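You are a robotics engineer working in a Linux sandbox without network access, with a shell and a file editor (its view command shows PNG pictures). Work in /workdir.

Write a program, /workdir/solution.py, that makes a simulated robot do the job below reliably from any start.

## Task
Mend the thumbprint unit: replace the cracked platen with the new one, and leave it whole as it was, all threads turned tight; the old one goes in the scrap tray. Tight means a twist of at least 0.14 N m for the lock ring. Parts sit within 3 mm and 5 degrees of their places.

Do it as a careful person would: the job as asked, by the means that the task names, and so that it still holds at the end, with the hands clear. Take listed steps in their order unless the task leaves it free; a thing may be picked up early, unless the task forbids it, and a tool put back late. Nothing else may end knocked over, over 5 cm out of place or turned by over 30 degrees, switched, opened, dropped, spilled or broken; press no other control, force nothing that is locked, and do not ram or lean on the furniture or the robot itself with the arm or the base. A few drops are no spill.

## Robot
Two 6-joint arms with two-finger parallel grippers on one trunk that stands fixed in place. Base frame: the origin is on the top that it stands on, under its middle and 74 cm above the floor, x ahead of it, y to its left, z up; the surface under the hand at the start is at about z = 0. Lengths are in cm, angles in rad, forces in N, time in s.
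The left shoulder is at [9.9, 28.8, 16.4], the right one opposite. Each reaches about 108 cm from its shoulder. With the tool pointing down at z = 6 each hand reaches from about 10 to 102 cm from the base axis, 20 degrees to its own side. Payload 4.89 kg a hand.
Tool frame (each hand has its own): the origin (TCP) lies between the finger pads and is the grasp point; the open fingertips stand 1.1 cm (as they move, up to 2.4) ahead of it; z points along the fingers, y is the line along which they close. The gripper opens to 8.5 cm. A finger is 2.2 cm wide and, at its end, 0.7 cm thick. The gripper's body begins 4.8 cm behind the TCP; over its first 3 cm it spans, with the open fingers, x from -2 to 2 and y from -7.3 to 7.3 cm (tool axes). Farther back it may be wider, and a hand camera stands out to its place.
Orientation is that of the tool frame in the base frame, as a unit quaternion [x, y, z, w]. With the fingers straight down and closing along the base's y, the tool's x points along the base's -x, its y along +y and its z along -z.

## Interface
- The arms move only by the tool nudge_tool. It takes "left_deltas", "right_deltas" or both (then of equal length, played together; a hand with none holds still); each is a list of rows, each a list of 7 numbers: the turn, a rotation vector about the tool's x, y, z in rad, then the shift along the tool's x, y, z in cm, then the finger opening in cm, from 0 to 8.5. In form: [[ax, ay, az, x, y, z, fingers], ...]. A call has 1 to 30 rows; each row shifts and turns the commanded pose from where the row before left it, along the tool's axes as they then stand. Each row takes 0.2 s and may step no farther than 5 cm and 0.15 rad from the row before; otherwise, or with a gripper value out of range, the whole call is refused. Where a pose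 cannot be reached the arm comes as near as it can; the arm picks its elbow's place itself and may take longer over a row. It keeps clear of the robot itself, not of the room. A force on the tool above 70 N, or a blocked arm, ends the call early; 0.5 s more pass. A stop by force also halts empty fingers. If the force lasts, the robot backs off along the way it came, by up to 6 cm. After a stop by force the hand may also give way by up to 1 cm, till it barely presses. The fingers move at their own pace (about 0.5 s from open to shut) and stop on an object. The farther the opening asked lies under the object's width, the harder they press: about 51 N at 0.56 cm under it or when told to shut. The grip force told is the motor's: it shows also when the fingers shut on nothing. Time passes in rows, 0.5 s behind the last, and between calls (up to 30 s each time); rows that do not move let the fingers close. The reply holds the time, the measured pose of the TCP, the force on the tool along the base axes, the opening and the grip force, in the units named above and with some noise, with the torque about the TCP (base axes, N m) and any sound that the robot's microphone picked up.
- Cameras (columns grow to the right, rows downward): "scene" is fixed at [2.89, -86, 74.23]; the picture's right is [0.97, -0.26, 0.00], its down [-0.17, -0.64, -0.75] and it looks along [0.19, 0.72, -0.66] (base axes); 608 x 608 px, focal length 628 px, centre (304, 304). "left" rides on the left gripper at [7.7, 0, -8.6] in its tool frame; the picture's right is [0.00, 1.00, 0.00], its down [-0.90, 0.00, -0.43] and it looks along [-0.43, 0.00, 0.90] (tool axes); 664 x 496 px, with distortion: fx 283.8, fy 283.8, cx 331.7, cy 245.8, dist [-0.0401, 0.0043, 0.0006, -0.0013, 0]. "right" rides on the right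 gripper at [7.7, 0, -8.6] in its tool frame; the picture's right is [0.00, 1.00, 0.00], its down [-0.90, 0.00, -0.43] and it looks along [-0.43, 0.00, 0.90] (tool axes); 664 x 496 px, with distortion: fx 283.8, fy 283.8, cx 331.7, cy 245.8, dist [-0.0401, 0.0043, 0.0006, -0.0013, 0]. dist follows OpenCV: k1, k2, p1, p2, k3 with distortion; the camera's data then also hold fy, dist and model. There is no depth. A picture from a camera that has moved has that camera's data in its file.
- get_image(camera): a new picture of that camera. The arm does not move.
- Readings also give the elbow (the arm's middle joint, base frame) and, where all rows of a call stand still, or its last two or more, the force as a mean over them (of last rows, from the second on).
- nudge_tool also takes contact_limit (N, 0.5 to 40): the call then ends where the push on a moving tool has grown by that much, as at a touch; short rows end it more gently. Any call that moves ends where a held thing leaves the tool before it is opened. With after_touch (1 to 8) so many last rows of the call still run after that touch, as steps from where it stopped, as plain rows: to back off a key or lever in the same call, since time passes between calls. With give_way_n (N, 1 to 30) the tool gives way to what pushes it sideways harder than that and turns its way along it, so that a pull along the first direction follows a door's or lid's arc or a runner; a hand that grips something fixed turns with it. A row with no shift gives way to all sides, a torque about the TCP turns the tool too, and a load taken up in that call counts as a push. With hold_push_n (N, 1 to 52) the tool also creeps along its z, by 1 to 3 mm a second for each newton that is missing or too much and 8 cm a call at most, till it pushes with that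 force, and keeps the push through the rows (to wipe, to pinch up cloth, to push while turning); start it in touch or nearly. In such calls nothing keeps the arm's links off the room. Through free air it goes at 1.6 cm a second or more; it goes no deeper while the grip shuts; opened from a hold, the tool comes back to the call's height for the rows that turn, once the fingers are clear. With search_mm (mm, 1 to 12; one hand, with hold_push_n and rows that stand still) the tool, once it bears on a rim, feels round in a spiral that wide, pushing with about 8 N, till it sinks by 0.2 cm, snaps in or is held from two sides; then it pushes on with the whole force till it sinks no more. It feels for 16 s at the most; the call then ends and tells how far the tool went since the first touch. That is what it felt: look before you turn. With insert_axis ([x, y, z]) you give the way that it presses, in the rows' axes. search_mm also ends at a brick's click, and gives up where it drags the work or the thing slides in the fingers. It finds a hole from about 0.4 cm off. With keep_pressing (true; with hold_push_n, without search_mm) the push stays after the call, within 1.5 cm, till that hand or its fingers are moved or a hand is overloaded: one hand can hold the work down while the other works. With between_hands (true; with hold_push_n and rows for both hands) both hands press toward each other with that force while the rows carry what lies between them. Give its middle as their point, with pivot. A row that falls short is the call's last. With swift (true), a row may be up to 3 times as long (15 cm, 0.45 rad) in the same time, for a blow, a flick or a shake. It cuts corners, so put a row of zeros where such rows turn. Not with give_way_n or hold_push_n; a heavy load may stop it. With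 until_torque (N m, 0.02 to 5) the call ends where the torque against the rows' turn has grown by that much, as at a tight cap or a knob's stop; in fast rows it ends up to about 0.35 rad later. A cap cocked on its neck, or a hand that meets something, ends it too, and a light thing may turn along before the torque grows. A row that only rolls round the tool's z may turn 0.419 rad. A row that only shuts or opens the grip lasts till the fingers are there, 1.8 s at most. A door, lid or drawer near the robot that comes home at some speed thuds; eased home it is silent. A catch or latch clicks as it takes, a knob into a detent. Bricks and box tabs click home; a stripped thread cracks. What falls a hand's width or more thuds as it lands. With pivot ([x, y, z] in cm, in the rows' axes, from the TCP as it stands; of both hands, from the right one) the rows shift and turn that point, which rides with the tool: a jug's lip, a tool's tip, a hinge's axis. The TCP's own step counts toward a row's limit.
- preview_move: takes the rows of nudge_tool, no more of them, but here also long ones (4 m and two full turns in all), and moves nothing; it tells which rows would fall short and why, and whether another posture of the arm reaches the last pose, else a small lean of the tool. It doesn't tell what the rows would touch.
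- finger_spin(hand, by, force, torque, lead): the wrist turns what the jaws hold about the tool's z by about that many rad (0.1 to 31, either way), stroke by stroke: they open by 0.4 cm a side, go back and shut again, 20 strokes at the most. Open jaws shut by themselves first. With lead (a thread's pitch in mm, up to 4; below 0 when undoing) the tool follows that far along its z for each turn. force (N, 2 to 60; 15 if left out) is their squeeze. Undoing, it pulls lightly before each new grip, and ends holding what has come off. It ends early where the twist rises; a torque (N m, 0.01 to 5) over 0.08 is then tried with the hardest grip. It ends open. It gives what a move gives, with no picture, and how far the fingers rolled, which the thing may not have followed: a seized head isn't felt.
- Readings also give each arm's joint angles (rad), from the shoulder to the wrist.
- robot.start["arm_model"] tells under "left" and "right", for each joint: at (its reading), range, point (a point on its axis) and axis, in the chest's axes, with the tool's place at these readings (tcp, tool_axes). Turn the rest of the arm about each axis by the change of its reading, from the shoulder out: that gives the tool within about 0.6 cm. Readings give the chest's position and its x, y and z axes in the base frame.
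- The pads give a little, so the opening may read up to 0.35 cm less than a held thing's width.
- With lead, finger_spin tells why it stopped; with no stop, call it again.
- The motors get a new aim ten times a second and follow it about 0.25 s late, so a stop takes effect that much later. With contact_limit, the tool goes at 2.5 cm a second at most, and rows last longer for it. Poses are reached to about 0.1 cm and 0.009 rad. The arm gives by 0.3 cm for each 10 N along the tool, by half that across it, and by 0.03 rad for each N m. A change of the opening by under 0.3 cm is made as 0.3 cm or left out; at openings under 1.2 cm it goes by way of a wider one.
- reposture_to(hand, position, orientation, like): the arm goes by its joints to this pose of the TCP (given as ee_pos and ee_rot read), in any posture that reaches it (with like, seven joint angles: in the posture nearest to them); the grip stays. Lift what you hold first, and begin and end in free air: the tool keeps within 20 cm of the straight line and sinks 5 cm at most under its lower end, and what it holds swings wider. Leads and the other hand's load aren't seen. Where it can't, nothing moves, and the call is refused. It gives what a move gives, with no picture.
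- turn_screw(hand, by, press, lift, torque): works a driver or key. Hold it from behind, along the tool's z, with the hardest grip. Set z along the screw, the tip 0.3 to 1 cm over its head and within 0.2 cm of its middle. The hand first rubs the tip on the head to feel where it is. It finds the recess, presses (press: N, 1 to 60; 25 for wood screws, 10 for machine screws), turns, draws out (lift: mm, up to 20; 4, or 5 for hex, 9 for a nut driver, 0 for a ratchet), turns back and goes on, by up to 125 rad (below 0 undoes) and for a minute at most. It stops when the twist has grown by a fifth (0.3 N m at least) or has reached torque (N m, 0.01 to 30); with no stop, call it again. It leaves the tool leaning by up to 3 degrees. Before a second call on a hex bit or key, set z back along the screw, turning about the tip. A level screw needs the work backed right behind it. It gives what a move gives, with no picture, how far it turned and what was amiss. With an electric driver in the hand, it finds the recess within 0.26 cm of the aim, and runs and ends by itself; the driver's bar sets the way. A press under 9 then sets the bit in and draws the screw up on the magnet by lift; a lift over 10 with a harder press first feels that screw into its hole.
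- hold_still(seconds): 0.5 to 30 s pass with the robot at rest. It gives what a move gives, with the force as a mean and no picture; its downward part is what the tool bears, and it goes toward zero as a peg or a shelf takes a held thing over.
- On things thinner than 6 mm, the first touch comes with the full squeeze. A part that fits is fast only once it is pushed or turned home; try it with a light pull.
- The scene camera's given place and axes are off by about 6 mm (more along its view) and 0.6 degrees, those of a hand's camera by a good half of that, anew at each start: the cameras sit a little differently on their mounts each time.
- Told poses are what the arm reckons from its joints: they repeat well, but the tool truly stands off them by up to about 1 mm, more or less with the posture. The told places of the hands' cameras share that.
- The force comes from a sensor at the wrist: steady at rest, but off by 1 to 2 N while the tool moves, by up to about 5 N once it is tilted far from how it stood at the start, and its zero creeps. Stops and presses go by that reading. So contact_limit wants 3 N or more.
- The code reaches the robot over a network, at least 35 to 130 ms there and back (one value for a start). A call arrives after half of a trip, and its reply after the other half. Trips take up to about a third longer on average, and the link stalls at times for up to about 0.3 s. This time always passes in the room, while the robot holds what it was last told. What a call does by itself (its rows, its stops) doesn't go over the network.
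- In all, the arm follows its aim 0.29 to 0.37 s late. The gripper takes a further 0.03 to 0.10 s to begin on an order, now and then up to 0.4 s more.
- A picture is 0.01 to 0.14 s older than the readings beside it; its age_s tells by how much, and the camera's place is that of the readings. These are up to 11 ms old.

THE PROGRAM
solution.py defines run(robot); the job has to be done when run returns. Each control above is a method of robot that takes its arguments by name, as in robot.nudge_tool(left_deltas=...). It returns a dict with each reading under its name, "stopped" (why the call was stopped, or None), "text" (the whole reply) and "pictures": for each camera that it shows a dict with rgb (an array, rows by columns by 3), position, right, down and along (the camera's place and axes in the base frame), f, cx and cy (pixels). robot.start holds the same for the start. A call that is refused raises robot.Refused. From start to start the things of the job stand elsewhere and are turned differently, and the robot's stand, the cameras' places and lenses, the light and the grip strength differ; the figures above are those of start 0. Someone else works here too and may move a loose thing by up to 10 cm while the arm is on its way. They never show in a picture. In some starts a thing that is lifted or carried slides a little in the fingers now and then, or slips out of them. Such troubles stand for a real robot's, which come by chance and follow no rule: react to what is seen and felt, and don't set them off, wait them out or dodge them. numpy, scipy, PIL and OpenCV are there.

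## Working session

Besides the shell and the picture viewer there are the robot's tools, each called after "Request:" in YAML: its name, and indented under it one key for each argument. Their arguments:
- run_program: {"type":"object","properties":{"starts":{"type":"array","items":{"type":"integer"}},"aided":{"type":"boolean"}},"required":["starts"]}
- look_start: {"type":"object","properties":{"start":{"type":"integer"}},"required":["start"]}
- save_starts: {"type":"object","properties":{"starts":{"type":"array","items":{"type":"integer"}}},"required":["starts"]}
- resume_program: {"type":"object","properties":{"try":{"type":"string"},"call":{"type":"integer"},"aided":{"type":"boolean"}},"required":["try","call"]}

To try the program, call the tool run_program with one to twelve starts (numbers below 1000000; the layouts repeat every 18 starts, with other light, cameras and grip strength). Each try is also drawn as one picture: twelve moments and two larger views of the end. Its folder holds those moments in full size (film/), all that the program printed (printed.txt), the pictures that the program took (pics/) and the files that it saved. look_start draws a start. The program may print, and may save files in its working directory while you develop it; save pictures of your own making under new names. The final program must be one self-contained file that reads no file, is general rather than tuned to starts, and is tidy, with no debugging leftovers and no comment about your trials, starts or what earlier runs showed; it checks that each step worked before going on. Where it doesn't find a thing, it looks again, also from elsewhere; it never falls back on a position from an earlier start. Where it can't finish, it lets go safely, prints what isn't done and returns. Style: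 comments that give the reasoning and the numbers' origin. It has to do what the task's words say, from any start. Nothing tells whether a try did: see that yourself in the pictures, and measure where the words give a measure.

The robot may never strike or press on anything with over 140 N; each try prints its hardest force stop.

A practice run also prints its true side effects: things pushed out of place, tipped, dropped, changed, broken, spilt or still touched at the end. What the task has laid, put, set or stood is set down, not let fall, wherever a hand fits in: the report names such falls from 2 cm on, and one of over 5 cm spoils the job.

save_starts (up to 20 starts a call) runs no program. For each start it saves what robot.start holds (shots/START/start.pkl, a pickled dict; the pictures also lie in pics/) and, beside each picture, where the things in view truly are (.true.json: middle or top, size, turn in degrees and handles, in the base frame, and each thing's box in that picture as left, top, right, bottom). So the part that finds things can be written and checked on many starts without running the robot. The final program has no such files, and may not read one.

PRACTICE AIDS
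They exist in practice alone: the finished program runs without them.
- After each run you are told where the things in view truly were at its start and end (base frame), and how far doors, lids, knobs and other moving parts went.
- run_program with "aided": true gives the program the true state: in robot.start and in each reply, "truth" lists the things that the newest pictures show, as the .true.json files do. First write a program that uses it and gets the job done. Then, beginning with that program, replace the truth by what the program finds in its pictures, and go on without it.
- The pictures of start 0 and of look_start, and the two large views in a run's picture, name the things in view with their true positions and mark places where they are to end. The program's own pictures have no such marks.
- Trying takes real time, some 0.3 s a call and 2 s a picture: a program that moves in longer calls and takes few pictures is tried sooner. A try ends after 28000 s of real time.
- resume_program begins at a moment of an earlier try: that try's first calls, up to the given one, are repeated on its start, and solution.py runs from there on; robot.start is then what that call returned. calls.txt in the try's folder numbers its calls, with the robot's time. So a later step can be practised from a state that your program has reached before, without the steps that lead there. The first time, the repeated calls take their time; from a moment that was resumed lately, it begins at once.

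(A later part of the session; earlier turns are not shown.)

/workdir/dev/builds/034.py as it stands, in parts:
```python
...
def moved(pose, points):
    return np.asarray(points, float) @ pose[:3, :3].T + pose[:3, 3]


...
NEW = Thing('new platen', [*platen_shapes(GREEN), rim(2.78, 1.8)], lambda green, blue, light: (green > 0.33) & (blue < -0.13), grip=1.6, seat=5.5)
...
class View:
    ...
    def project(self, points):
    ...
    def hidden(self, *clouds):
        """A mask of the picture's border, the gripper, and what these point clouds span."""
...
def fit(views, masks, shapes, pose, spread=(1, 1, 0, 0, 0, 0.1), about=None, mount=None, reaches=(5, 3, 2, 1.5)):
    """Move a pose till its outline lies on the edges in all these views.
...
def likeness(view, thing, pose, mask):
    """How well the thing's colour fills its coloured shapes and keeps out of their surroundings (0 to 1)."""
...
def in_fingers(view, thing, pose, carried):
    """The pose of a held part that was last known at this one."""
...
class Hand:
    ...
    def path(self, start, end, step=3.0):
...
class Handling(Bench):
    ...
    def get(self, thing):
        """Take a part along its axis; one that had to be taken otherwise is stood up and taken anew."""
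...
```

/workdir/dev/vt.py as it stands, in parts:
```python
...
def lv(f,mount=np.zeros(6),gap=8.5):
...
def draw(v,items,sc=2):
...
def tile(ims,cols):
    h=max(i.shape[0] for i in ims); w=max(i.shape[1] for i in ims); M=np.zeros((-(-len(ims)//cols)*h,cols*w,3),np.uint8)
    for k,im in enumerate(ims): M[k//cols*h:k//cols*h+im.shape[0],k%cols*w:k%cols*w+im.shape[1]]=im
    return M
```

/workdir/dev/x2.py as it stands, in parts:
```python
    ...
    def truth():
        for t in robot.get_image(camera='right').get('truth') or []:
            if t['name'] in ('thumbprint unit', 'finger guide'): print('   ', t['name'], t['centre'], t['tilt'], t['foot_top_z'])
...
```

```bash
cd /workdir && grep -v 'SHORT\|chose' runs/034_start125/log.txt | awk '/STEP take the cracked/{f=1} f' | head -75 | cut -c1-210
```

```text
 360.9 c251 STEP take the cracked platen out
 365.1 c256   v042 r [19.19  3.5  12.74] 3.09 unit19.2,3.5,0.0/y-115 plat35.9,-18.2,0.0 seal19.2,3.5,7.3 ring33.0,-6.0,0.0 guid16.0,-13.0,0.0/y-114 old19.2,3.5,5.5 tray32.0,24.0,0.0
 365.1 c256 see unit [19.19  3.45] 64.69 1.94 [1.0]
 375.6 c263 closed seal with the cracked platen 3.35 [-0.2 -0.3  0.3]
 375.6 c264   v043 r [19.25  3.4   9.64] 3.09 unit19.2,3.5,0.0/y-115 plat35.9,-18.2,0.0 seal19.2,3.4,7.3 ring33.0,-6.0,0.0 guid16.0,-13.0,0.0/y-114 old19.2,3.4,5.5 tray32.0,24.0,0.0
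 375.6 c264 held seal with the cracked platen [0.03 0.01 0.  ] -0.11
 377.5 c265 pull 0.01 [-0.2  0.5 -0.9]
 377.5 c265 pull 0.01 [-0.2  0.5 -0.9]
 383.4 c269 INJECT drop seal with the cracked platen [24.45  3.18 15.93] 969529
 383.4 c270    SOUND heard thud [-3.8, -0.5, 0.7] [-0.1, -0.2, -0.5]
 387.0 c271 TROUBLE the seal with the cracked platen slipped out of the fingers
 396.3 c278   v044 r [19.2   3.36 21.98] 1.0 unit19.2,3.5,0.0/y-115 plat35.9,-18.2,0.0 seal28.5,12.3,-0.3/t135 ring33.0,-6.0,0.0 guid16.0,-13.0,0.0/y-114 old28.3,11.9,-0.5/t135 tray32.0,24.0,0.0
 396.3 c278 find unit [19.25  3.41] 64.72 1.0
 402.4 c283   v045 r [23.28  4.79 19.91] -1.36 unit19.2,3.5,0.0/y-115 plat35.9,-18.2,0.0 seal28.5,12.3,-0.3/t135 ring33.0,-6.0,0.0 guid16.0,-13.0,0.0/y-114 old28.3,11.9,-0.5/t135 tray32.0,24.0,0.0
 407.2 c288   v046 r [23.45  4.68 19.98] 0.14 unit19.2,3.5,0.0/y-115 plat35.9,-18.2,0.0 seal28.5,12.3,-0.3/t135 ring33.0,-6.0,0.0 guid16.0,-13.0,0.0/y-114 old28.3,11.9,-0.5/t135 tray32.0,24.0,0.0
 412.2 c293   v047 r [23.33  4.71 20.  ] 1.74 unit19.2,3.5,0.0/y-115 plat35.9,-18.2,0.0 seal28.5,12.3,-0.3/t135 ring33.0,-6.0,0.0 guid16.0,-13.0,0.0/y-114 old28.3,11.9,-0.5/t135 tray32.0,24.0,0.0
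 417.0 c298   v048 r [23.32  4.72 19.99] 3.25 unit19.2,3.5,0.0/y-115 plat35.9,-18.2,0.0 seal28.5,12.3,-0.3/t135 ring33.0,-6.0,0.0 guid16.0,-13.0,0.0/y-114 old28.3,11.9,-0.5/t135 tray32.0,24.0,0.0
 427.2 c304   v049 r [27.95 17.08 13.15] -1.34 unit19.2,3.5,0.0/y-115 plat35.9,-18.2,0.0 seal28.5,12.3,-0.3/t135 ring33.0,-6.0,0.0 guid16.0,-13.0,0.0/y-114 old28.3,11.9,-0.5/t135 tray32.0,24.0,0.0
 432.0 c309   v050 r [24.93 12.49 13.  ] 0.15 unit19.2,3.5,0.0/y-115 plat35.9,-18.2,0.0 seal28.5,12.3,-0.3/t135 ring33.0,-6.0,0.0 guid16.0,-13.0,0.0/y-114 old28.3,11.9,-0.5/t135 tray32.0,24.0,0.0
 437.0 c314   v051 r [29.6   9.22 12.95] 1.75 unit19.2,3.5,0.0/y-115 plat35.9,-18.2,0.0 seal28.5,12.3,-0.3/t135 ring33.0,-6.0,0.0 guid16.0,-13.0,0.0/y-114 old28.3,11.9,-0.5/t135 tray32.0,24.0,0.0
 441.8 c319   v052 r [32.84 13.52 12.96] 3.25 unit19.2,3.5,0.0/y-115 plat35.9,-18.2,0.0 seal28.5,12.3,-0.3/t135 ring33.0,-6.0,0.0 guid16.0,-13.0,0.0/y-114 old28.3,11.9,-0.5/t135 tray32.0,24.0,0.0
 441.8 c319 measured seal with the cracked platen [28.82 12.89  1.54] [28.85 13.5  -0.21] 37.66 0.98
 456.9 c325   v053 r [28.14 11.13  6.86] -1.87 unit19.2,3.5,0.0/y-115 plat35.9,-18.2,0.0 seal28.5,12.3,-0.3/t135 ring33.0,-6.0,0.0 guid16.0,-13.0,0.0/y-114 old28.3,11.9,-0.5/t135 tray32.0,24.0,0.0
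 456.9 c325 see seal with the cracked platen [28.85 13.45] 1.51 0.88 [0.41, 0.35]
 463.5 c328 closed seal with the cracked platen 3.31 [-0.5  0.  -0.7]
 463.5 c329   v054 r [28.1  11.05  3.04] -1.88 unit19.2,3.5,0.0/y-115 plat35.9,-18.2,0.0 seal28.5,12.3,-0.3/t136 ring33.0,-6.0,0.0 guid16.0,-13.0,0.0/y-114 old28.3,11.9,-0.5/t136 tray32.0,24.0,0.0
 463.5 c329 held seal with the cracked platen [ 0.04 -0.02 -0.  ] 0.03
 465.3 c330 pull 0.01 [ 0.2 -0.6 -2.1]
 465.3 c330 pull 0.01 [ 0.2 -0.6 -2.1]
 479.3 c336   v055 r [27.99  3.02 17.07] 1.57 unit19.2,3.5,0.0/y-115 plat35.9,-18.2,0.0 seal28.0,4.5,13.9/t141 ring33.0,-6.0,0.0 guid16.0,-13.0,0.0/y-114 old28.1,4.1,13.7/t141 tray32.0,24.0,0.0
 479.3 c336 held seal with the cracked platen [ 0. -0.  0.] 0.03
 494.7 c345 helper 2.16 0.0
 499.8 c348 TROUBLE the helper missed the cracked platen
 507.8 c355   v056 r [19.26  3.4  22.  ] 1.01 unit19.2,3.5,0.0/y-115 plat35.9,-18.2,0.0 seal19.2,3.2,18.9/t174 ring33.0,-6.0,0.0 guid16.0,-13.0,0.0/y-114 old19.3,3.2,18.3/t174 tray32.0,24.0,0.0
 507.8 c355 find unit [19.21  3.42] 64.75 1.0
 511.6 c359   v057 r [28.01  3.02 16.99] 1.57 unit19.2,3.5,0.0/y-115 plat35.9,-18.2,0.0 seal28.0,4.7,13.4/t140 ring33.0,-6.0,0.0 guid16.0,-13.0,0.0/y-114 old28.1,4.3,13.2/t140 tray32.0,24.0,0.0
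 511.6 c359 held seal with the cracked platen [0.08 0.02 1.27] 0.03
 526.8 c368 helper 0.0 0.0
 532.0 c371 STEP lay the cracked platen in the tray
 536.3 c376   v058 r [35.99  3.54  8.07] 1.57 unit19.2,3.5,0.0/y-115 plat35.9,-18.2,0.0 seal36.0,3.6,5.1/t179 ring33.0,-6.0,0.0 guid16.0,-13.0,0.0/y-114 old36.1,3.6,4.5/t179 tray32.0,24.0,0.0
 536.3 c376 held seal [0.01 0.01 0.  ] -6.18
 542.3 c377 set seal [35.99  4.02 -0.02] -0.03
 553.9 c385   v059 r [19.21  3.48 20.12] -1.3 unit19.2,3.5,0.0/y-115 plat35.9,-18.2,0.0 seal36.0,3.6,0.5/t179 ring33.0,-6.0,0.0 guid16.0,-13.0,0.0/y-114 old36.1,3.6,0.0/t180 tray32.0,24.0,0.0
 558.7 c390   v060 r [19.18  3.43 19.97] 0.2 unit19.2,3.5,0.0/y-115 plat35.9,-18.2,0.0 seal36.0,3.6,0.5/t179 ring33.0,-6.0,0.0 guid16.0,-13.0,0.0/y-114 old36.1,3.6,0.0/t180 tray32.0,24.0,0.0
 563.7 c395   v061 r [19.19  3.45 19.96] 1.8 unit19.2,3.5,0.0/y-115 plat35.9,-18.2,0.0 seal36.0,3.6,0.5/t179 ring33.0,-6.0,0.0 guid16.0,-13.0,0.0/y-114 old36.1,3.6,0.0/t180 tray32.0,24.0,0.0
 568.5 c400   v062 r [19.21  3.43 19.93] 3.31 unit19.2,3.5,0.0/y-115 plat35.9,-18.2,0.0 seal36.0,3.6,0.5/t179 ring33.0,-6.0,0.0 guid16.0,-13.0,0.0/y-114 old36.1,3.6,0.0/t180 tray32.0,24.0,0.0
 580.5 c407   v063 r [33.15 -2.   12.99] -1.67 unit19.2,3.5,0.0/y-115 plat35.9,-18.2,0.0 seal36.0,3.6,0.5/t179 ring33.0,-6.0,0.0 guid16.0,-13.0,0.0/y-114 old36.1,3.6,0.0/t180 tray32.0,24.0,0.0
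 585.3 c412   v064 r [28.82 -5.4  12.98] -0.17 unit19.2,3.5,0.0/y-115 plat35.9,-18.2,0.0 seal36.0,3.6,0.5/t179 ring33.0,-6.0,0.0 guid16.0,-13.0,0.0/y-114 old36.1,3.6,0.0/t180 tray32.0,24.0,0.0
 590.3 c417   v065 r [32.13 -9.95 13.04] 1.43 unit19.2,3.5,0.0/y-115 plat35.9,-18.2,0.0 seal36.0,3.6,0.5/t179 ring33.0,-6.0,0.0 guid16.0,-13.0,0.0/y-114 old36.1,3.6,0.0/t180 tray32.0,24.0,0.0
 595.0 c422   v066 r [36.69 -6.82 13.  ] 2.93 unit19.2,3.5,0.0/y-115 plat35.9,-18.2,0.0 seal36.0,3.6,0.5/t179 ring33.0,-6.0,0.0 guid16.0,-13.0,0.0/y-114 old36.1,3.6,0.0/t180 tray32.0,24.0,0.0
 595.0 c422 measured cracked platen [33.04 -6.06  1.34] [34.06 -7.36  1.03] 44.8 0.62
 609.3 c429   v067 r [18.1   7.27 16.06] -1.3 unit19.2,3.5,0.0/y-115 plat35.9,-18.2,0.0 seal36.0,3.6,0.5/t179 ring33.0,-6.0,0.0 guid16.0,-13.0,0.0/y-114 old36.1,3.6,0.0/t180 tray32.0,24.0,0.0
 614.2 c434   v068 r [15.38  2.63 16.12] 0.2 unit19.2,3.5,0.0/y-115 plat35.9,-18.2,0.0 seal36.0,3.6,0.5/t179 ring33.0,-6.0,0.0 guid16.0,-13.0,0.0/y-114 old36.1,3.6,0.0/t180 tray32.0,24.0,0.0
 619.2 c439   v069 r [20.15 -0.45 16.05] 1.81 unit19.2,3.5,0.0/y-115 plat35.9,-18.2,0.0 seal36.0,3.6,0.5/t179 ring33.0,-6.0,0.0 guid16.0,-13.0,0.0/y-114 old36.1,3.6,0.0/t180 tray32.0,24.0,0.0
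 624.0 c444   v070 r [23.15  4.04 16.08] 3.3 unit19.2,3.5,0.0/y-115 plat35.9,-18.2,0.0 seal36.0,3.6,0.5/t179 ring33.0,-6.0,0.0 guid16.0,-13.0,0.0/y-114 old36.1,3.6,0.0/t180 tray32.0,24.0,0.0
 624.0 c444 measured cracked platen [19.21  3.42  7.09] [19.34  3.57  3.85] 4.78 0.65
 638.2 c450   v071 r [21.95  0.   30.  ] -1.4 unit19.2,3.5,0.0/y-115 plat35.9,-18.2,0.0 seal36.0,3.6,0.5/t179 ring33.0,-6.0,0.0 guid16.0,-13.0,0.0/y-114 old36.1,3.6,0.0/t180 tray32.0,24.0,0.0
 642.9 c455   v072 r [21.95  0.01 29.99] 0.1 unit19.2,3.5,0.0/y-115 plat35.9,-18.2,0.0 seal36.0,3.6,0.5/t179 ring33.0,-6.0,0.0 guid16.0,-13.0,0.0/y-114 old36.1,3.6,0.0/t180 tray32.0,24.0,0.0
 647.9 c460   v073 r [21.95  0.02 29.97] 1.71 unit19.2,3.5,0.0/y-115 plat35.9,-18.2,0.0 seal36.0,3.6,0.5/t179 ring33.0,-6.0,0.0 guid16.0,-13.0,0.0/y-114 old36.1,3.6,0.0/t180 tray32.0,24.0,0.0
 652.6 c465   v074 r [21.96  0.03 29.97] 3.2 unit19.2,3.5,0.0/y-115 plat35.9,-18.2,0.0 seal36.0,3.6,0.5/t179 ring33.0,-6.0,0.0 guid16.0,-13.0,0.0/y-114 old36.1,3.6,0.0/t180 tray32.0,24.0,0.0
 662.3 c471   v075 r [13.97 17.96 30.03] -1.08 unit19.2,3.5,0.0/y-115 plat35.9,-18.2,0.0 seal36.0,3.6,0.5/t179 ring33.0,-6.0,0.0 guid16.0,-13.0,0.0/y-114 old36.1,3.6,0.0/t180 tray32.0,24.0,0.0
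 667.1 c476   v076 r [13.97 17.96 30.02] 0.41 unit19.2,3.5,0.0/y-115 plat35.9,-18.2,0.0 seal36.0,3.6,0.5/t179 ring33.0,-6.0,0.0 guid16.0,-13.0,0.0/y-114 old36.1,3.6,0.0/t180 tray32.0,24.0,0.0
 672.1 c481   v077 r [13.98 17.97 30.02] 2.02 unit19.2,3.5,0.0/y-115 plat35.9,-18.2,0.0 seal36.0,3.6,0.5/t179 ring33.0,-6.0,0.0 guid16.0,-13.0,0.0/y-114 old36.1,3.6,0.0/t180 tray32.0,24.0,0.0
 676.9 c486   v078 r [13.97 17.95 30.04] 3.51 unit19.2,3.5,0.0/y-115 plat35.9,-18.2,0.0 seal36.0,3.6,0.5/t179 ring33.0,-6.0,0.0 guid16.0,-13.0,0.0/y-114 old36.1,3.6,0.0/t180 tray32.0,24.0,0.0
 687.6 c492   v079 r [26.49  2.97 19.65] -1.49 unit19.2,3.5,0.0/y-115 plat35.9,-18.2,0.0 seal36.0,3.6,0.5/t179 ring33.0,-6.0,0.0 guid16.0,-13.0,0.0/y-114 old36.1,3.6,0.0/t180 tray32.0,24.0,0.0
 692.4 c497   v080 r [22.85 -1.12 19.73] 0.01 unit19.2,3.5,0.0/y-115 plat35.9,-18.2,0.0 seal36.0,3.6,0.5/t179 ring33.0,-6.0,0.0 guid16.0,-13.0,0.0/y-114 old36.1,3.6,0.0/t180 tray32.0,24.0,0.0
 697.4 c502   v081 r [26.86 -5.12 19.72] 1.61 unit19.2,3.5,0.0/y-115 plat35.9,-18.2,0.0 seal36.0,3.6,0.5/t179 ring33.0,-6.0,0.0 guid16.0,-13.0,0.0/y-114 old36.1,3.6,0.0/t180 tray32.0,24.0,0.0
 702.2 c507   v082 r [30.82 -1.17 19.76] 3.11 unit19.2,3.5,0.0/y-115 plat35.9,-18.2,0.0 seal36.0,3.6,0.5/t179 ring33.0,-6.0,0.0 guid16.0,-13.0,0.0/y-114 old36.1,3.6,0.0/t180 tray32.0,24.0,0.0
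 702.2 c507 measured cracked platen [26.79 -1.08 10.72] [23.62  0.47  9.73] 71.61 0.22
 716.4 c513   v083 r [ 14.05 -18.03  29.99] -1.6 unit19.2,3.5,0.0/y-115 plat35.9,-18.2,0.0 seal36.0,3.6,0.5/t179 ring33.0,-6.0,0.0 guid16.0,-13.0,0.0/y-114 old36.1,3.6,0.0/t180 tray32.0,24.0,0.0
 721.1 c518   v084 r [ 14.01 -18.    30.01] -0.11 unit19.2,3.5,0.0/y-115 plat35.9,-18.2,0.0 seal36.0,3.6,0.5/t179 ring33.0,-6.0,0.0 guid16.0,-13.0,0.0/y-114 old36.1,3.6,0.0/t180 tray32.0,24.0,0.0
 726.0 c523   v085 r [ 14.   -17.99  29.99] 1.5 unit19.2,3.5,0.0/y-115 plat35.9,-18.2,0.0 ring33.0,-6.0,0.0 guid16.0,-13.0,0.0/y-114 old36.1,3.6,0.0/t180 tray32.0,24.0,0.0
 730.9 c528   v086 r [ 14.   -17.98  30.03] 2.99 unit19.2,3.5,0.0/y-115 plat35.9,-18.2,0.0 seal36.0,3.6,0.5/t179 ring33.0,-6.0,0.0 guid16.0,-13.0,0.0/y-114 old36.1,3.6,0.0/t180 tray32.0,24.0,0.0
 742.6 c535   v087 r [34.13 -2.33 13.03] -1.69 unit19.2,3.5,0.0/y-115 plat35.9,-18.2,0.0 seal36.0,3.6,0.5/t179 ring33.0,-6.0,0.0 guid16.0,-13.0,0.0/y-114 old36.1,3.6,0.0/t180 tray32.0,24.0,0.0
 747.4 c540   v088 r [29.73 -5.65 12.94] -0.19 unit19.2,3.5,0.0/y-115 plat35.9,-18.2,0.0 seal36.0,3.6,0.5/t179 ring33.0,-6.0,0.0 guid16.0,-13.0,0.0/y-114 old36.1,3.6,0.0/t180 tray32.0,24.0,0.0
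```

```bash
cd /workdir && grep -v 'SHORT\|chose' runs/034_start132/log.txt | awk '/STEP take the cracked/{f=1} f' | sed 's/unit28[^ ]* plat[^ ]* //; s/ring[^ ]* guid[^ ]* //' | head -75 | cut -c1-180; cat dev/vt.py; cat dev/t13.py
```

```text
 286.3 c228 STEP take the cracked platen out
 290.4 c233   v038 r [28.75 -4.96 12.74] 2.66 seal28.8,-5.0,7.3 old28.8,-5.0,5.5 tray22.0,14.0,0.0
 290.4 c233 see unit [28.76 -5.04] 84.57 1.91 [0.97]
 295.4 c236 closed seal with the cracked platen 3.36 [0.1 0.2 0. ]
 295.4 c237   v039 r [28.78 -5.05  9.62] 2.66 seal28.8,-5.1,7.3 old28.8,-5.1,5.5 tray22.0,14.0,0.0
 295.4 c237 held seal with the cracked platen [-0.01  0.    0.  ] 0.03
 297.0 c238 pull 0.01 [ 0.4 -0.3 -1.2]
 297.0 c238 pull 0.01 [ 0.4 -0.3 -1.2]
 301.2 c242 INJECT drop seal with the cracked platen [28.63 -2.7  15.05] 763631
 301.2 c243    SOUND heard thud [0.0, 0.2, -0.6] [-0.8, -0.3, -0.3]
 304.4 c244 TROUBLE the seal with the cracked platen slipped out of the fingers
 314.0 c252   v040 r [28.77 -4.94 22.03] 0.71 seal21.2,5.8,-0.4/t83 old21.7,6.2,-0.3/t83 tray21.9,14.8,0.0
 314.0 c252 find unit [28.75 -5.06] 84.56 0.82
 319.8 c257   v041 r [27.97 -2.05 19.94] -1.53 seal21.2,5.8,-0.4/t83 old21.7,6.2,-0.3/t83 tray21.9,14.8,0.0
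 324.1 c262   v042 r [27.96 -2.02 20.03] -0.03 seal21.2,5.8,-0.4/t83 old21.7,6.2,-0.3/t83 tray21.9,14.8,0.0
 328.6 c267   v043 r [27.96 -2.02 20.02] 1.57 seal21.2,5.8,-0.4/t83 old21.7,6.2,-0.3/t83 tray21.9,14.8,0.0
 332.9 c272   v044 r [27.95 -2.01 20.06] 3.07 seal21.2,5.8,-0.4/t83 old21.7,6.2,-0.3/t83 tray21.9,14.8,0.0
 342.2 c278   v045 r [20.34  9.58 12.9 ] -1.3 seal21.2,5.8,-0.4/t83 old21.7,6.2,-0.3/t83 tray21.9,14.8,0.0
 346.5 c283   v046 r [17.46  5.01 13.06] 0.19 seal21.2,5.8,-0.4/t83 old21.7,6.2,-0.3/t83 tray21.9,14.8,0.0
 350.9 c288   v047 r [22.24  1.94 12.95] 1.79 seal21.2,5.8,-0.4/t83 old21.7,6.2,-0.3/t83 tray21.9,14.8,0.0
 355.2 c293   v048 r [25.36  6.34 12.94] 3.29 seal21.2,5.8,-0.4/t83 old21.7,6.2,-0.3/t83 tray21.9,14.8,0.0
 355.2 c293 measured seal with the cracked platen [21.16  5.86  2.38] [22.7   7.35  1.41] 82.77 1.57
 364.8 c298   v049 r [20.47  4.95  7.47] 0.81 seal21.2,5.8,-0.4/t83 old21.7,6.2,-0.3/t83 tray21.9,14.8,0.0
 364.8 c298 see seal with the cracked platen [22.61  7.43] 101.17 1.61 [0.86]
 368.7 c300 TROUBLE the fingers met something on their way to the seal with the cracked platen
 375.1 c306   v050 r [28.76 -5.07 22.02] 0.7 seal21.2,5.8,-0.4/t83 old21.7,6.2,-0.3/t83 tray21.9,14.8,0.0
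 375.1 c306 find unit [28.78 -5.07] 84.55 0.84
 380.8 c311   v051 r [22.61  7.46 19.98] -1.31 seal21.2,5.8,-0.4/t83 old21.7,6.2,-0.3/t83 tray21.9,14.8,0.0
 385.1 c316   v052 r [22.6   7.47 19.95] 0.19 seal21.2,5.8,-0.4/t83 old21.7,6.2,-0.3/t83 tray21.9,14.8,0.0
 389.6 c321   v053 r [22.59  7.47 19.99] 1.79 seal21.2,5.8,-0.4/t83 old21.7,6.2,-0.3/t83 tray21.9,14.8,0.0
 393.8 c326   v054 r [22.6   7.48 19.96] 3.29 seal21.2,5.8,-0.4/t83 old21.7,6.2,-0.3/t83 tray21.9,14.8,0.0
 403.3 c332   v055 r [20.17  9.7  13.06] -1.31 seal21.2,5.8,-0.4/t83 old21.7,6.2,-0.3/t83 tray21.9,14.8,0.0
 407.6 c337   v056 r [17.3   5.16 12.96] 0.19 seal21.2,5.8,-0.4/t83 old21.7,6.2,-0.3/t83 tray21.9,14.8,0.0
 412.0 c342   v057 r [22.1   1.95 12.95] 1.8 seal21.2,5.8,-0.4/t83 old21.7,6.2,-0.3/t83 tray21.9,14.8,0.0
 416.3 c347   v058 r [25.14  6.54 12.97] 3.29 seal21.2,5.8,-0.4/t83 old21.7,6.2,-0.3/t83 tray21.9,14.8,0.0
 416.3 c347 measured seal with the cracked platen [21.17  5.86  2.38] [22.71  7.33  1.43] 82.81 1.6
 425.6 c352   v059 r [21.44  6.03  7.43] 0.8 seal21.2,5.8,-0.4/t83 old21.7,6.2,-0.3/t83 tray21.9,14.8,0.0
 425.6 c352 see seal with the cracked platen [22.7   7.34] 99.08 1.63 [0.79, 0.78]
 429.0 c354 TROUBLE the fingers met something on their way to the seal with the cracked platen
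 435.1 c360   v060 r [28.74 -5.07 22.  ] 0.7 seal21.2,5.8,-0.4/t83 old21.7,6.2,-0.3/t83 tray21.9,14.9,0.0
 435.1 c360 find unit [28.78 -5.05] 84.56 0.83
 440.6 c365   v061 r [22.67  7.35 19.97] -1.31 seal21.2,5.8,-0.4/t83 old21.7,6.2,-0.3/t83 tray21.9,14.9,0.0
 444.9 c370   v062 r [22.64  7.36 19.96] 0.18 seal21.2,5.8,-0.4/t83 old21.7,6.2,-0.3/t83 tray21.9,14.9,0.0
 449.4 c375   v063 r [22.69  7.35 20.01] 1.79 seal21.2,5.8,-0.4/t83 old21.7,6.2,-0.3/t83 tray21.9,14.9,0.0
 453.7 c380   v064 r [22.71  7.35 19.99] 3.28 seal21.2,5.8,-0.4/t83 old21.7,6.2,-0.3/t83 tray21.9,14.9,0.0
 463.2 c386   v065 r [20.08  9.73 13.04] -1.3 seal21.2,5.8,-0.4/t83 old21.7,6.2,-0.3/t83 tray21.9,14.9,0.0
 467.5 c391   v066 r [17.27  5.09 12.98] 0.19 seal21.2,5.8,-0.4/t83 old21.7,6.2,-0.3/t83 tray21.9,14.9,0.0
 472.0 c396   v067 r [22.05  1.95 13.04] 1.79 seal21.2,5.8,-0.4/t83 old21.7,6.2,-0.3/t83 tray21.9,14.9,0.0
 476.3 c401   v068 r [25.08  6.52 13.02] 3.3 seal21.2,5.8,-0.4/t83 old21.7,6.2,-0.3/t83 tray21.9,14.9,0.0
 476.3 c401 measured seal with the cracked platen [21.15  5.86  2.39] [22.71  7.33  1.42] 82.74 1.62
 485.8 c406   v069 r [20.4   4.93  7.48] 0.8 seal21.2,5.8,-0.4/t83 old21.7,6.2,-0.3/t83 tray21.9,14.9,0.0
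 485.8 c406 see seal with the cracked platen [22.58  7.39] 102.26 1.57 [0.82]
 490.9 c410    STOP stopped in row 1 (right hand): the held thing left the tool; the commanded pose is now the measured one
 492.4 c410 closed seal with the cracked platen 0.0 [-0.2  0.1 -0.3]
 493.7 c411 TROUBLE the fingers missed the seal with the cracked platen
 500.1 c417   v070 r [28.8  -5.05 22.03] 0.71 seal22.8,7.6,-0.4/t87 old23.5,7.5,-0.3/t84 tray22.0,15.8,0.0
 500.1 c417 find unit [28.77 -5.05] 84.56 0.81
 505.8 c422   v071 r [22.64  7.44 20.02] -1.31 seal22.8,7.6,-0.4/t87 old23.5,7.5,-0.3/t84 tray22.0,15.8,0.0
 510.1 c427   v072 r [22.62  7.34 20.  ] 0.19 seal22.8,7.6,-0.4/t87 old23.5,7.5,-0.3/t84 tray22.0,15.8,0.0
 514.7 c432   v073 r [22.53  7.4  20.  ] 1.79 seal22.8,7.6,-0.4/t87 old23.5,7.5,-0.3/t84 tray22.0,15.8,0.0
 519.0 c437   v074 r [22.53  7.4  20.01] 3.29 seal22.8,7.6,-0.4/t87 old23.5,7.5,-0.3/t84 tray22.0,15.8,0.0
 528.5 c443   v075 r [21.88 11.65 13.1 ] -1.31 seal22.8,7.6,-0.4/t87 old23.5,7.5,-0.3/t84 tray22.0,15.8,0.0
 532.9 c448   v076 r [18.86  6.99 13.  ] 0.18 seal22.8,7.6,-0.4/t87 old23.5,7.5,-0.3/t84 tray22.0,15.8,0.0
 537.3 c453   v077 r [23.74  3.91 12.98] 1.79 seal22.8,7.6,-0.4/t87 old23.5,7.5,-0.3/t84 tray22.0,15.8,0.0
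 541.6 c458   v078 r [26.76  8.31 12.94] 3.29 seal22.8,7.6,-0.4/t87 old23.5,7.5,-0.3/t84 tray22.0,15.8,0.0
 541.6 c458 measured seal with the cracked platen [22.81  7.79  2.46] [24.95  7.23  1.55] 86.5 1.4
 548.0 c463   v079 r [22.3   7.72  7.32] 2.97 seal22.8,7.6,-0.4/t87 old23.5,7.5,-0.3/t84 tray22.0,15.8,0.0
 548.0 c463 see seal with the cracked platen [24.91  7.23] 67.36 1.37 [0.61, 0.41]
 561.3 c469 closed seal with the cracked platen 3.59 [-0.6  0.1  2.6]
 561.3 c470   v080 r [22.18  7.75  3.5 ] 2.97 seal22.9,7.5,-0.4/t87 old23.5,7.4,-0.3/t84 tray23.0,15.7,0.0
 561.3 c470 held seal with the cracked platen [ 0.07 -0.02 -0.  ] -72.07
 562.8 c471 pull 0.01 [ 0.4 -0.2 -2. ]
 562.8 c471 pull 0.01 [ 0.4 -0.2 -2. ]
 572.6 c477   v081 r [43.87  0.77  7.93] 2.57 seal44.5,0.1,4.1/t90 old45.1,-0.2,4.3/t87 tray47.8,7.7,4.2/t3
 572.6 c477 held seal with the cracked platen [-0.95  0.02  1.32] -72.07
"""offline helpers"""
import pickle, os
_src=''.join(open(f'/workdir/dev/src/{f}').read() for f in sorted(os.listdir('/workdir/dev/src')) if f.endswith('.py'))
exec(compile(_src,'sol','exec'))
np.set_printoptions(precision=3,suppress=True,linewidth=220)
def note(*a): print(*a)
def load(f): return pickle.load(open(f,'rb'))
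def lv(f,mount=np.zeros(6),gap=8.5):
    p=load(f)
    if p['rgb'].ndim<3: p['rgb']=cv2.imdecode(p['rgb'],1)
    if 'cam' not in p:
        R=np.array([p['right'],p['down'],p['along']]).T@CAMERA[:3,:3].T
        p['cam']='x'; p['reply']={'x_ee_pos':p['position']-R@CAMERA[:3,3]+[-.02,0,.03],'x_finger_gap':gap}
    r=p['reply']; h=p['cam']
    if mount is None: mount=p['mount']
    v=View(p,r[h+'_ee_pos'],r[h+'_finger_gap'],mount); v.p=p
    v.truth={t['name']:t for t in (p.get('truth') or [])}
    return v
def tpose(t):
    return pose_of([*t['centre'][:2],t['foot_top_z'][0]],np.radians(t['yaw'])*Z)
def draw(v,items,sc=2):
    im=cv2.resize(np.ascontiguousarray(v.p['rgb'][...,::-1]),None,fx=sc,fy=sc,interpolation=cv2.INTER_CUBIC)
    for shapes,pose,mask in items:
        P,n,c=outline(v,shapes,pose,mask)
        if not len(P): continue
        uv=v.project(moved(pose,P)); e,w=nearest_edges(v,uv,n,c,1.5)
        for x,y,ww,nn in zip(uv,e,w,n):
            good=ww>.25 and abs((x-y)@nn)<1
            cv2.circle(im,tuple(int(a) for a in np.round((x+.5)*sc-.5)),1,(0,255,0) if good else (255,0,255),-1)
    return im
def tile(ims,cols):
    h=max(i.shape[0] for i in ims); w=max(i.shape[1] for i in ims); M=np.zeros((-(-len(ims)//cols)*h,cols*w,3),np.uint8)
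    for k,im in enumerate(ims): M[k//cols*h:k//cols*h+im.shape[0],k%cols*w:k%cols*w+im.shape[1]]=im
    return M
exec(open('/workdir/dev/vt.py').read())
import glob, re, sys
names = {t.name: t for t in (GUIDE, RING, SEAL, NEW, OLD, PAIR)}
tn = {GUIDE: 'finger guide', RING: 'lock ring', SEAL: 'platen seal', NEW: 'platen', OLD: 'cracked platen', PAIR: 'cracked platen'}
jobs = []
for f in sorted(sum((glob.glob(f'runs/{r}_start*/log.txt') for r in sys.argv[2:]), [])):
    vs, seen = [], []
    for l in open(f):
        m = re.search(r' v(\d{3}) ', l)
        if m: vs.append(int(m[1]))
        m = re.search(r' measured ([a-z ]+) \[([^\]]*)\] \[([^\]]*)\] ([\d.]+) ([\d.]+)', l)
        if m:
            place = np.array(m[2].split(), float)
            if any(n == m[1] and np.linalg.norm(place - q) < 2.5 and float(m[5]) < 1.1 for n, q in seen): continue
            seen.append((m[1], place)); jobs.append((f[:-8], vs[-4:], names[m[1]], place, float(m[4]), float(m[5])))
for d, ns, thing, place, lean0, worth0 in jobs[int(sys.argv[1])::2]:
    if not os.path.exists(f'{d}/v{ns[0]:03d}.pkl'): continue
    vs = [lv(f'{d}/v{n:03d}.pkl', None) for n in ns]; ms = [v.hidden() for v in vs]
    pose, worth = tumbled(vs, ms, thing, place)
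    t = next((v.truth[tn[thing]] for v in vs[::-1] if 'centre' in v.truth.get(tn[thing], {})), None)
    mid = moved(pose, (OLD if thing is PAIR else thing).middle)
    print(d[5:], ns[-1], thing.name[:9].ljust(9), f'was {worth0:.2f}/{lean0:3.0f} now {worth:.2f}/{np.degrees(lean_of(pose)):3.0f}', mid.round(1),
          f"err {np.linalg.norm(mid - t['centre']):.1f} tilt {t['tilt']}" if t else '-', flush=True)
```

```bash
cd /workdir && cat > /tmp/v1.py <<'E'
exec(open('/workdir/dev/vt.py').read())
ims=[]
for d,n in (('034_start124',46),('034_start124',47),('034_start124',60),('034_start124',45)):
    v=lv(f'runs/{d}/v{n:03d}.pkl',None)
    pose=v.tool@v.p['grasp']; m=v.hidden()
    got=in_fingers(v,NEW,pose,True)
    a=draw(v,[(NEW.shapes,pose,m)],3); b=draw(v,[(NEW.shapes,got,m)],3)
    c=v.project(moved(pose,NEW.middle))*3; x,y=c.astype(int)
    raw=cv2.resize(np.ascontiguousarray(v.p['rgb'][...,::-1]),None,fx=3,fy=3,interpolation=cv2.INTER_CUBIC)
    ims+=[i[y-170:y+170,x-170:x+170] for i in (raw,a,b)]
cv2.imwrite('/tmp/a.png',tile(ims,3))
ims=[]
for d,n in (('034_start132',48),('034_start132',49),('034_start132',80),('034_start132',81)):
    v=lv(f'runs/{d}/v{n:03d}.pkl',None); ims.append(v.p['rgb'][...,::-1])
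cv2.imwrite('/tmp/b.png',tile(ims,2))
E
python3 /tmp/v1.py
```

```text
(no output)
```

View /tmp/a.png

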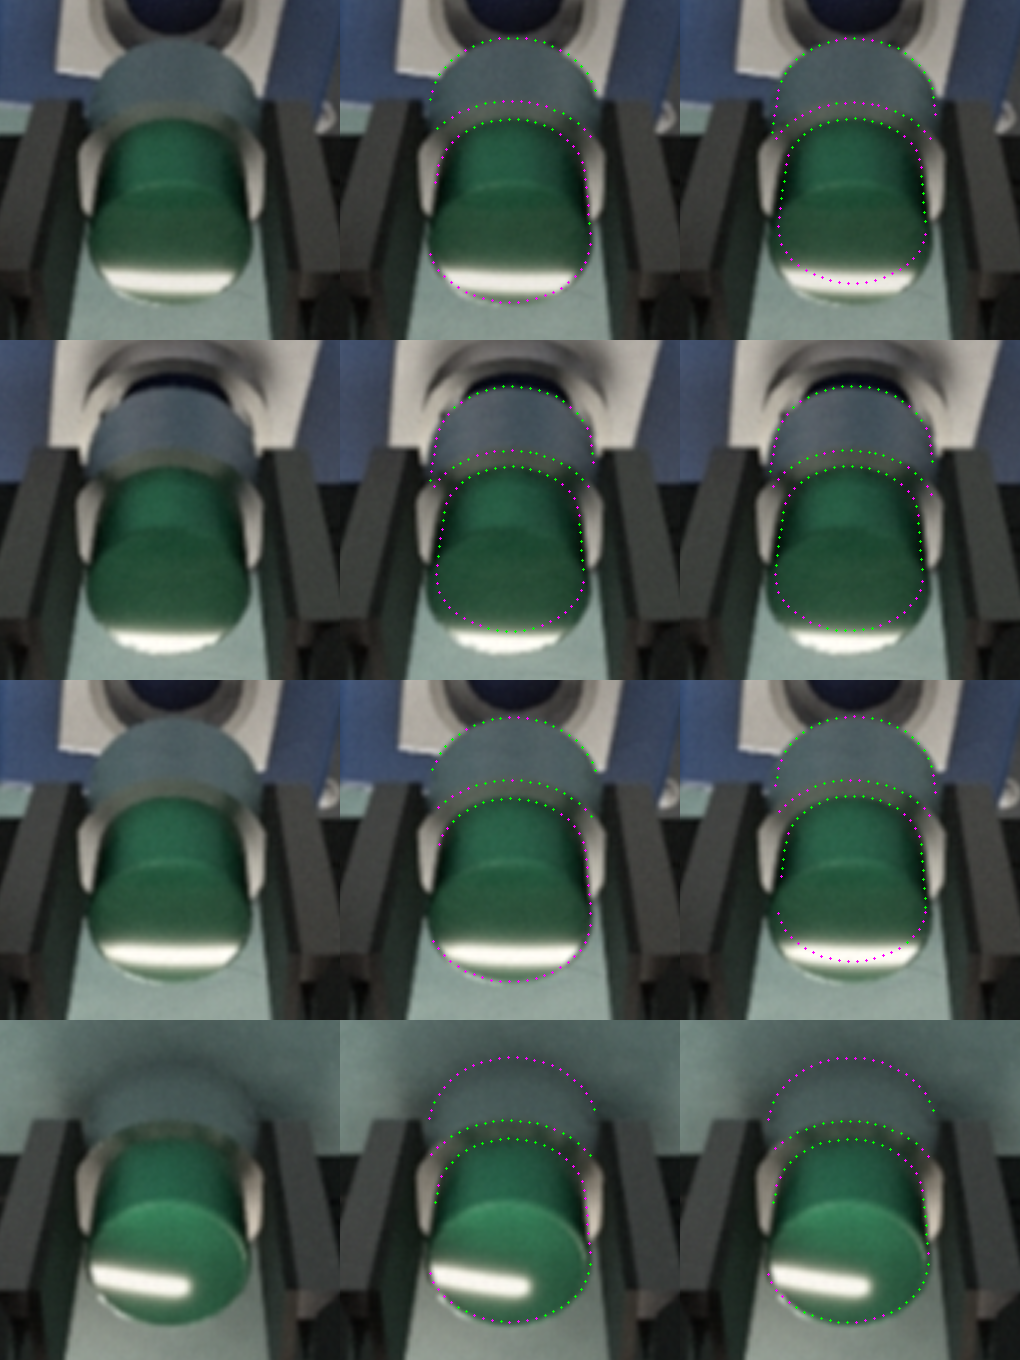

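View /tmp/b.png

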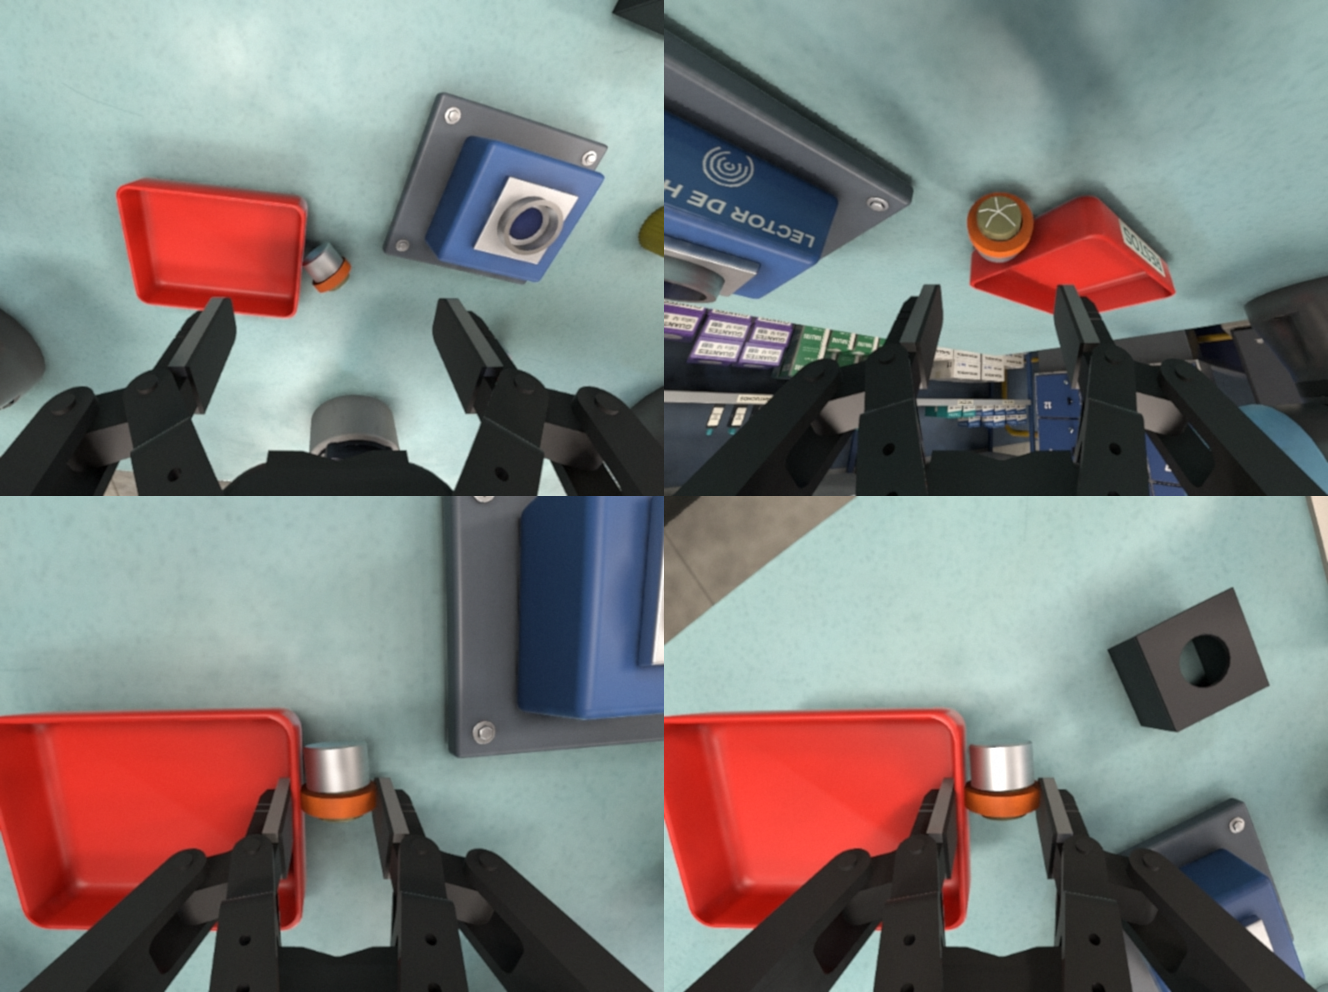

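```bash
cd /workdir && nproc && free -g | head -2 && du -sh runs && df -h /workdir | tail -1 && cat > dev/t14.py <<'E'
"""collect the pictures in which in_fingers ran with carried=True"""
import glob, re, pickle, os
jobs=[]
for f in sorted(glob.glob('runs/0[2-9]*_start*/log.txt')):
    n=None; closed=False
    for l in open(f):
        m=re.search(r' v(\d{3}) ', l)
        if m: n=int(m[1])
        if ' closed ' in l: closed=True
        m=re.search(r' held ([a-z ]+) \[([^\]]*)\] (-?[\d.]+)', l)
        if m:
            p=f'{f[:-8]}/v{n:03d}.pkl'
            if os.path.exists(p): jobs.append((p,m[1],not closed,[float(x) for x in m[2].split()]))
            closed=False
pickle.dump(jobs,open('/tmp/held_jobs.pkl','wb'))
from collections import Counter
print(Counter((j[1],j[2]) for j in jobs)); print(Counter(j[0][5:8] for j in jobs))
for j in jobs:
    if max(map(abs,j[3]))>0.25: print(j)
E
python3 dev/t14.py | cut -c1-400
```

```text
2
               total        used        free      shared  buff/cache   available
Mem:               3           0           3           0           0           3
7.8G	runs
/dev/vda        252G  9.3G   72G  12% /
Counter({('lock ring', False): 666, ('new platen', True): 303, ('new platen', False): 245, ('lock ring', True): 235, ('finger guide', True): 214, ('seal', True): 196, ('finger guide', False): 148, ('seal with the cracked platen', False): 75, ('seal with the cracked platen', True): 75, ('seal', False): 75, ('cracked platen', False): 7, ('cracked platen', True): 5})
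Counter({'022': 642, '033': 365, '034': 355, '032': 335, '027': 324, '031': 223})
('runs/022_start0/v072.pkl', 'finger guide', True, [-0.0, 0.0, 0.27])
('runs/022_start10/v099.pkl', 'finger guide', True, [0.05, -0.01, 0.89])
('runs/022_start11/v147.pkl', 'new platen', True, [-0.49, -0.07, 0.77])
('runs/022_start2/v055.pkl', 'new platen', True, [0.1, 0.01, 0.27])
('runs/027_start11/v039.pkl', 'lock ring', True, [0.13, 0.02, -0.38])
('runs/027_start11/v062.pkl', 'new platen', True, [-0.31, 0.02, 0.49])
('runs/027_start11/v086.pkl', 'lock ring', True, [0.09, 0.01, 0.35])
('runs/027_start12/v058.pkl', 'finger guide', True, [-0.03, -0.0, 0.37])
('runs/027_start15/v043.pkl', 'seal', True, [0.0, -0.0, -0.36])
('runs/027_start17/v058.pkl', 'finger guide', True, [0.02, 0.0, 0.72])
('runs/027_start2/v026.pkl', 'lock ring', True, [0.03, -0.01, 0.56])
('runs/027_start5/v015.pkl', 'finger guide', True, [-0.01, -0.0, 0.48])
('runs/031_start0/v015.pkl', 'finger guide', True, [0.04, 0.0, 0.5])
('runs/031_start4/v095.pkl', 'finger guide', True, [-0.02, 0.0, 0.33])
('runs/032_start101/v061.pkl', 'finger guide', True, [-0.05, 0.01, 0.59])
('runs/032_start107/v053.pkl', 'seal with the cracked platen', True, [0.48, 0.0, -0.07])
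('runs/032_start107/v057.pkl', 'seal', True, [0.04, -0.01, -0.6])
('runs/033_start112/v015.pkl', 'finger guide', True, [-0.01, 0.0, 0.65])
('runs/033_start114/v015.pkl', 'finger guide', True, [0.02, -0.0, 0.56])
('runs/033_start120/v045.pkl', 'seal with the cracked platen', True, [-0.39, -0.01, 0.8])
('runs/034_start124/v046.pkl', 'new platen', True, [-0.52, 0.01, 1.01])
('runs/034_start124/v060.pkl', 'new platen', True, [-0.48, 0.0, 1.0])
('runs/034_start124/v127.pkl', 'lock ring', True, [-0.3, 0.0, 0.21])
('runs/034_start125/v057.pkl', 'seal with the cracked platen', True, [0.08, 0.02, 1.27])
('runs/034_start128/v048.pkl', 'lock ring', True, [0.06, 0.02, 0.5])
('runs/034_start128/v116.pkl', 'finger guide', True, [-0.0, 0.0, 0.44])
('runs/034_start132/v037.pkl', 'lock ring', True, [-0.06, 0.0, 0.52])
('runs/034_start132/v081.pkl', 'seal with the cracked platen', True, [-0.95, 0.02, 1.32])
('runs/034_start134/v015.pkl', 'finger guide', True, [-0.03, 0.01, 0.58])
('runs/034_start134/v072.pkl', 'finger guide', True, [0.0, -0.0, 0.26])
```

```bash
cd /workdir && cat > /tmp/v2.py <<'E'
exec(open('/workdir/dev/vt.py').read())
ims=[]
for d,n in (('034_start124',46),('034_start124',60),('022_start11',147),('027_start11',62),('022_start2',55),('034_start135',60)):
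    v=lv(f'runs/{d}/v{n:03d}.pkl',None)
    if v.p['held']!='new platen': continue
    pose=v.tool@v.p['grasp']; m=v.hidden()
    got=in_fingers(v,NEW,pose,True)
    for p in (pose,got):
        q,s=fit([v],[m],NEW.shapes,p,(0.05,0.05,0,0,0,0)); print(d,n,round(s,2),round(likeness(v,NEW,q,m),2),moved(p,NEW.middle).round(2),v.truth.get('platen',{}).get('centre'))
    a=draw(v,[(NEW.shapes,pose,m)],3); b=draw(v,[(NEW.shapes,got,m)],3)
    c=v.project(moved(pose,NEW.middle))*3; x,y=c.astype(int)
    raw=cv2.resize(np.ascontiguousarray(v.p['rgb'][...,::-1]),None,fx=3,fy=3,interpolation=cv2.INTER_CUBIC)
    col=cv2.resize(NEW.colour(*v.tints).astype(np.uint8)*255,None,fx=3,fy=3)[...,None].repeat(3,2)
    ims+=[i[y-150:y+160,x-140:x+140] for i in (raw,col,a,b)]
cv2.imwrite('/tmp/a.png',tile(ims,4))
E
python3 /tmp/v2.py
```

```text
034_start124 46 0.44 0.73 [ 31.77 -10.71  11.69] [31.8, -10.7, 11.6]
034_start124 46 0.48 0.83 [ 31.15 -10.75  10.68] [31.8, -10.7, 11.6]
034_start124 60 0.48 0.7 [ 31.7  -10.76  11.82] [31.7, -10.8, 11.7]
034_start124 60 0.56 0.82 [ 31.13 -10.77  10.82] [31.7, -10.8, 11.7]
022_start11 147 0.39 0.54 [43.   -1.02  6.1 ] [42.9, -0.8, 4.2]
022_start11 147 0.94 0.94 [43.15 -0.98  5.18] [42.9, -0.8, 4.2]
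027_start11 62 0.61 0.96 [23.01  1.02  5.81] [22.9, 1.1, 5.7]
027_start11 62 0.81 0.94 [23.03  1.06  5.3 ] [22.9, 1.1, 5.7]
022_start2 55 0.22 0.73 [ 38.   -11.07   6.1 ] [37.9, -11.1, 5.7]
022_start2 55 0.88 0.9 [ 37.93 -11.13   5.8 ] [37.9, -11.1, 5.7]
```

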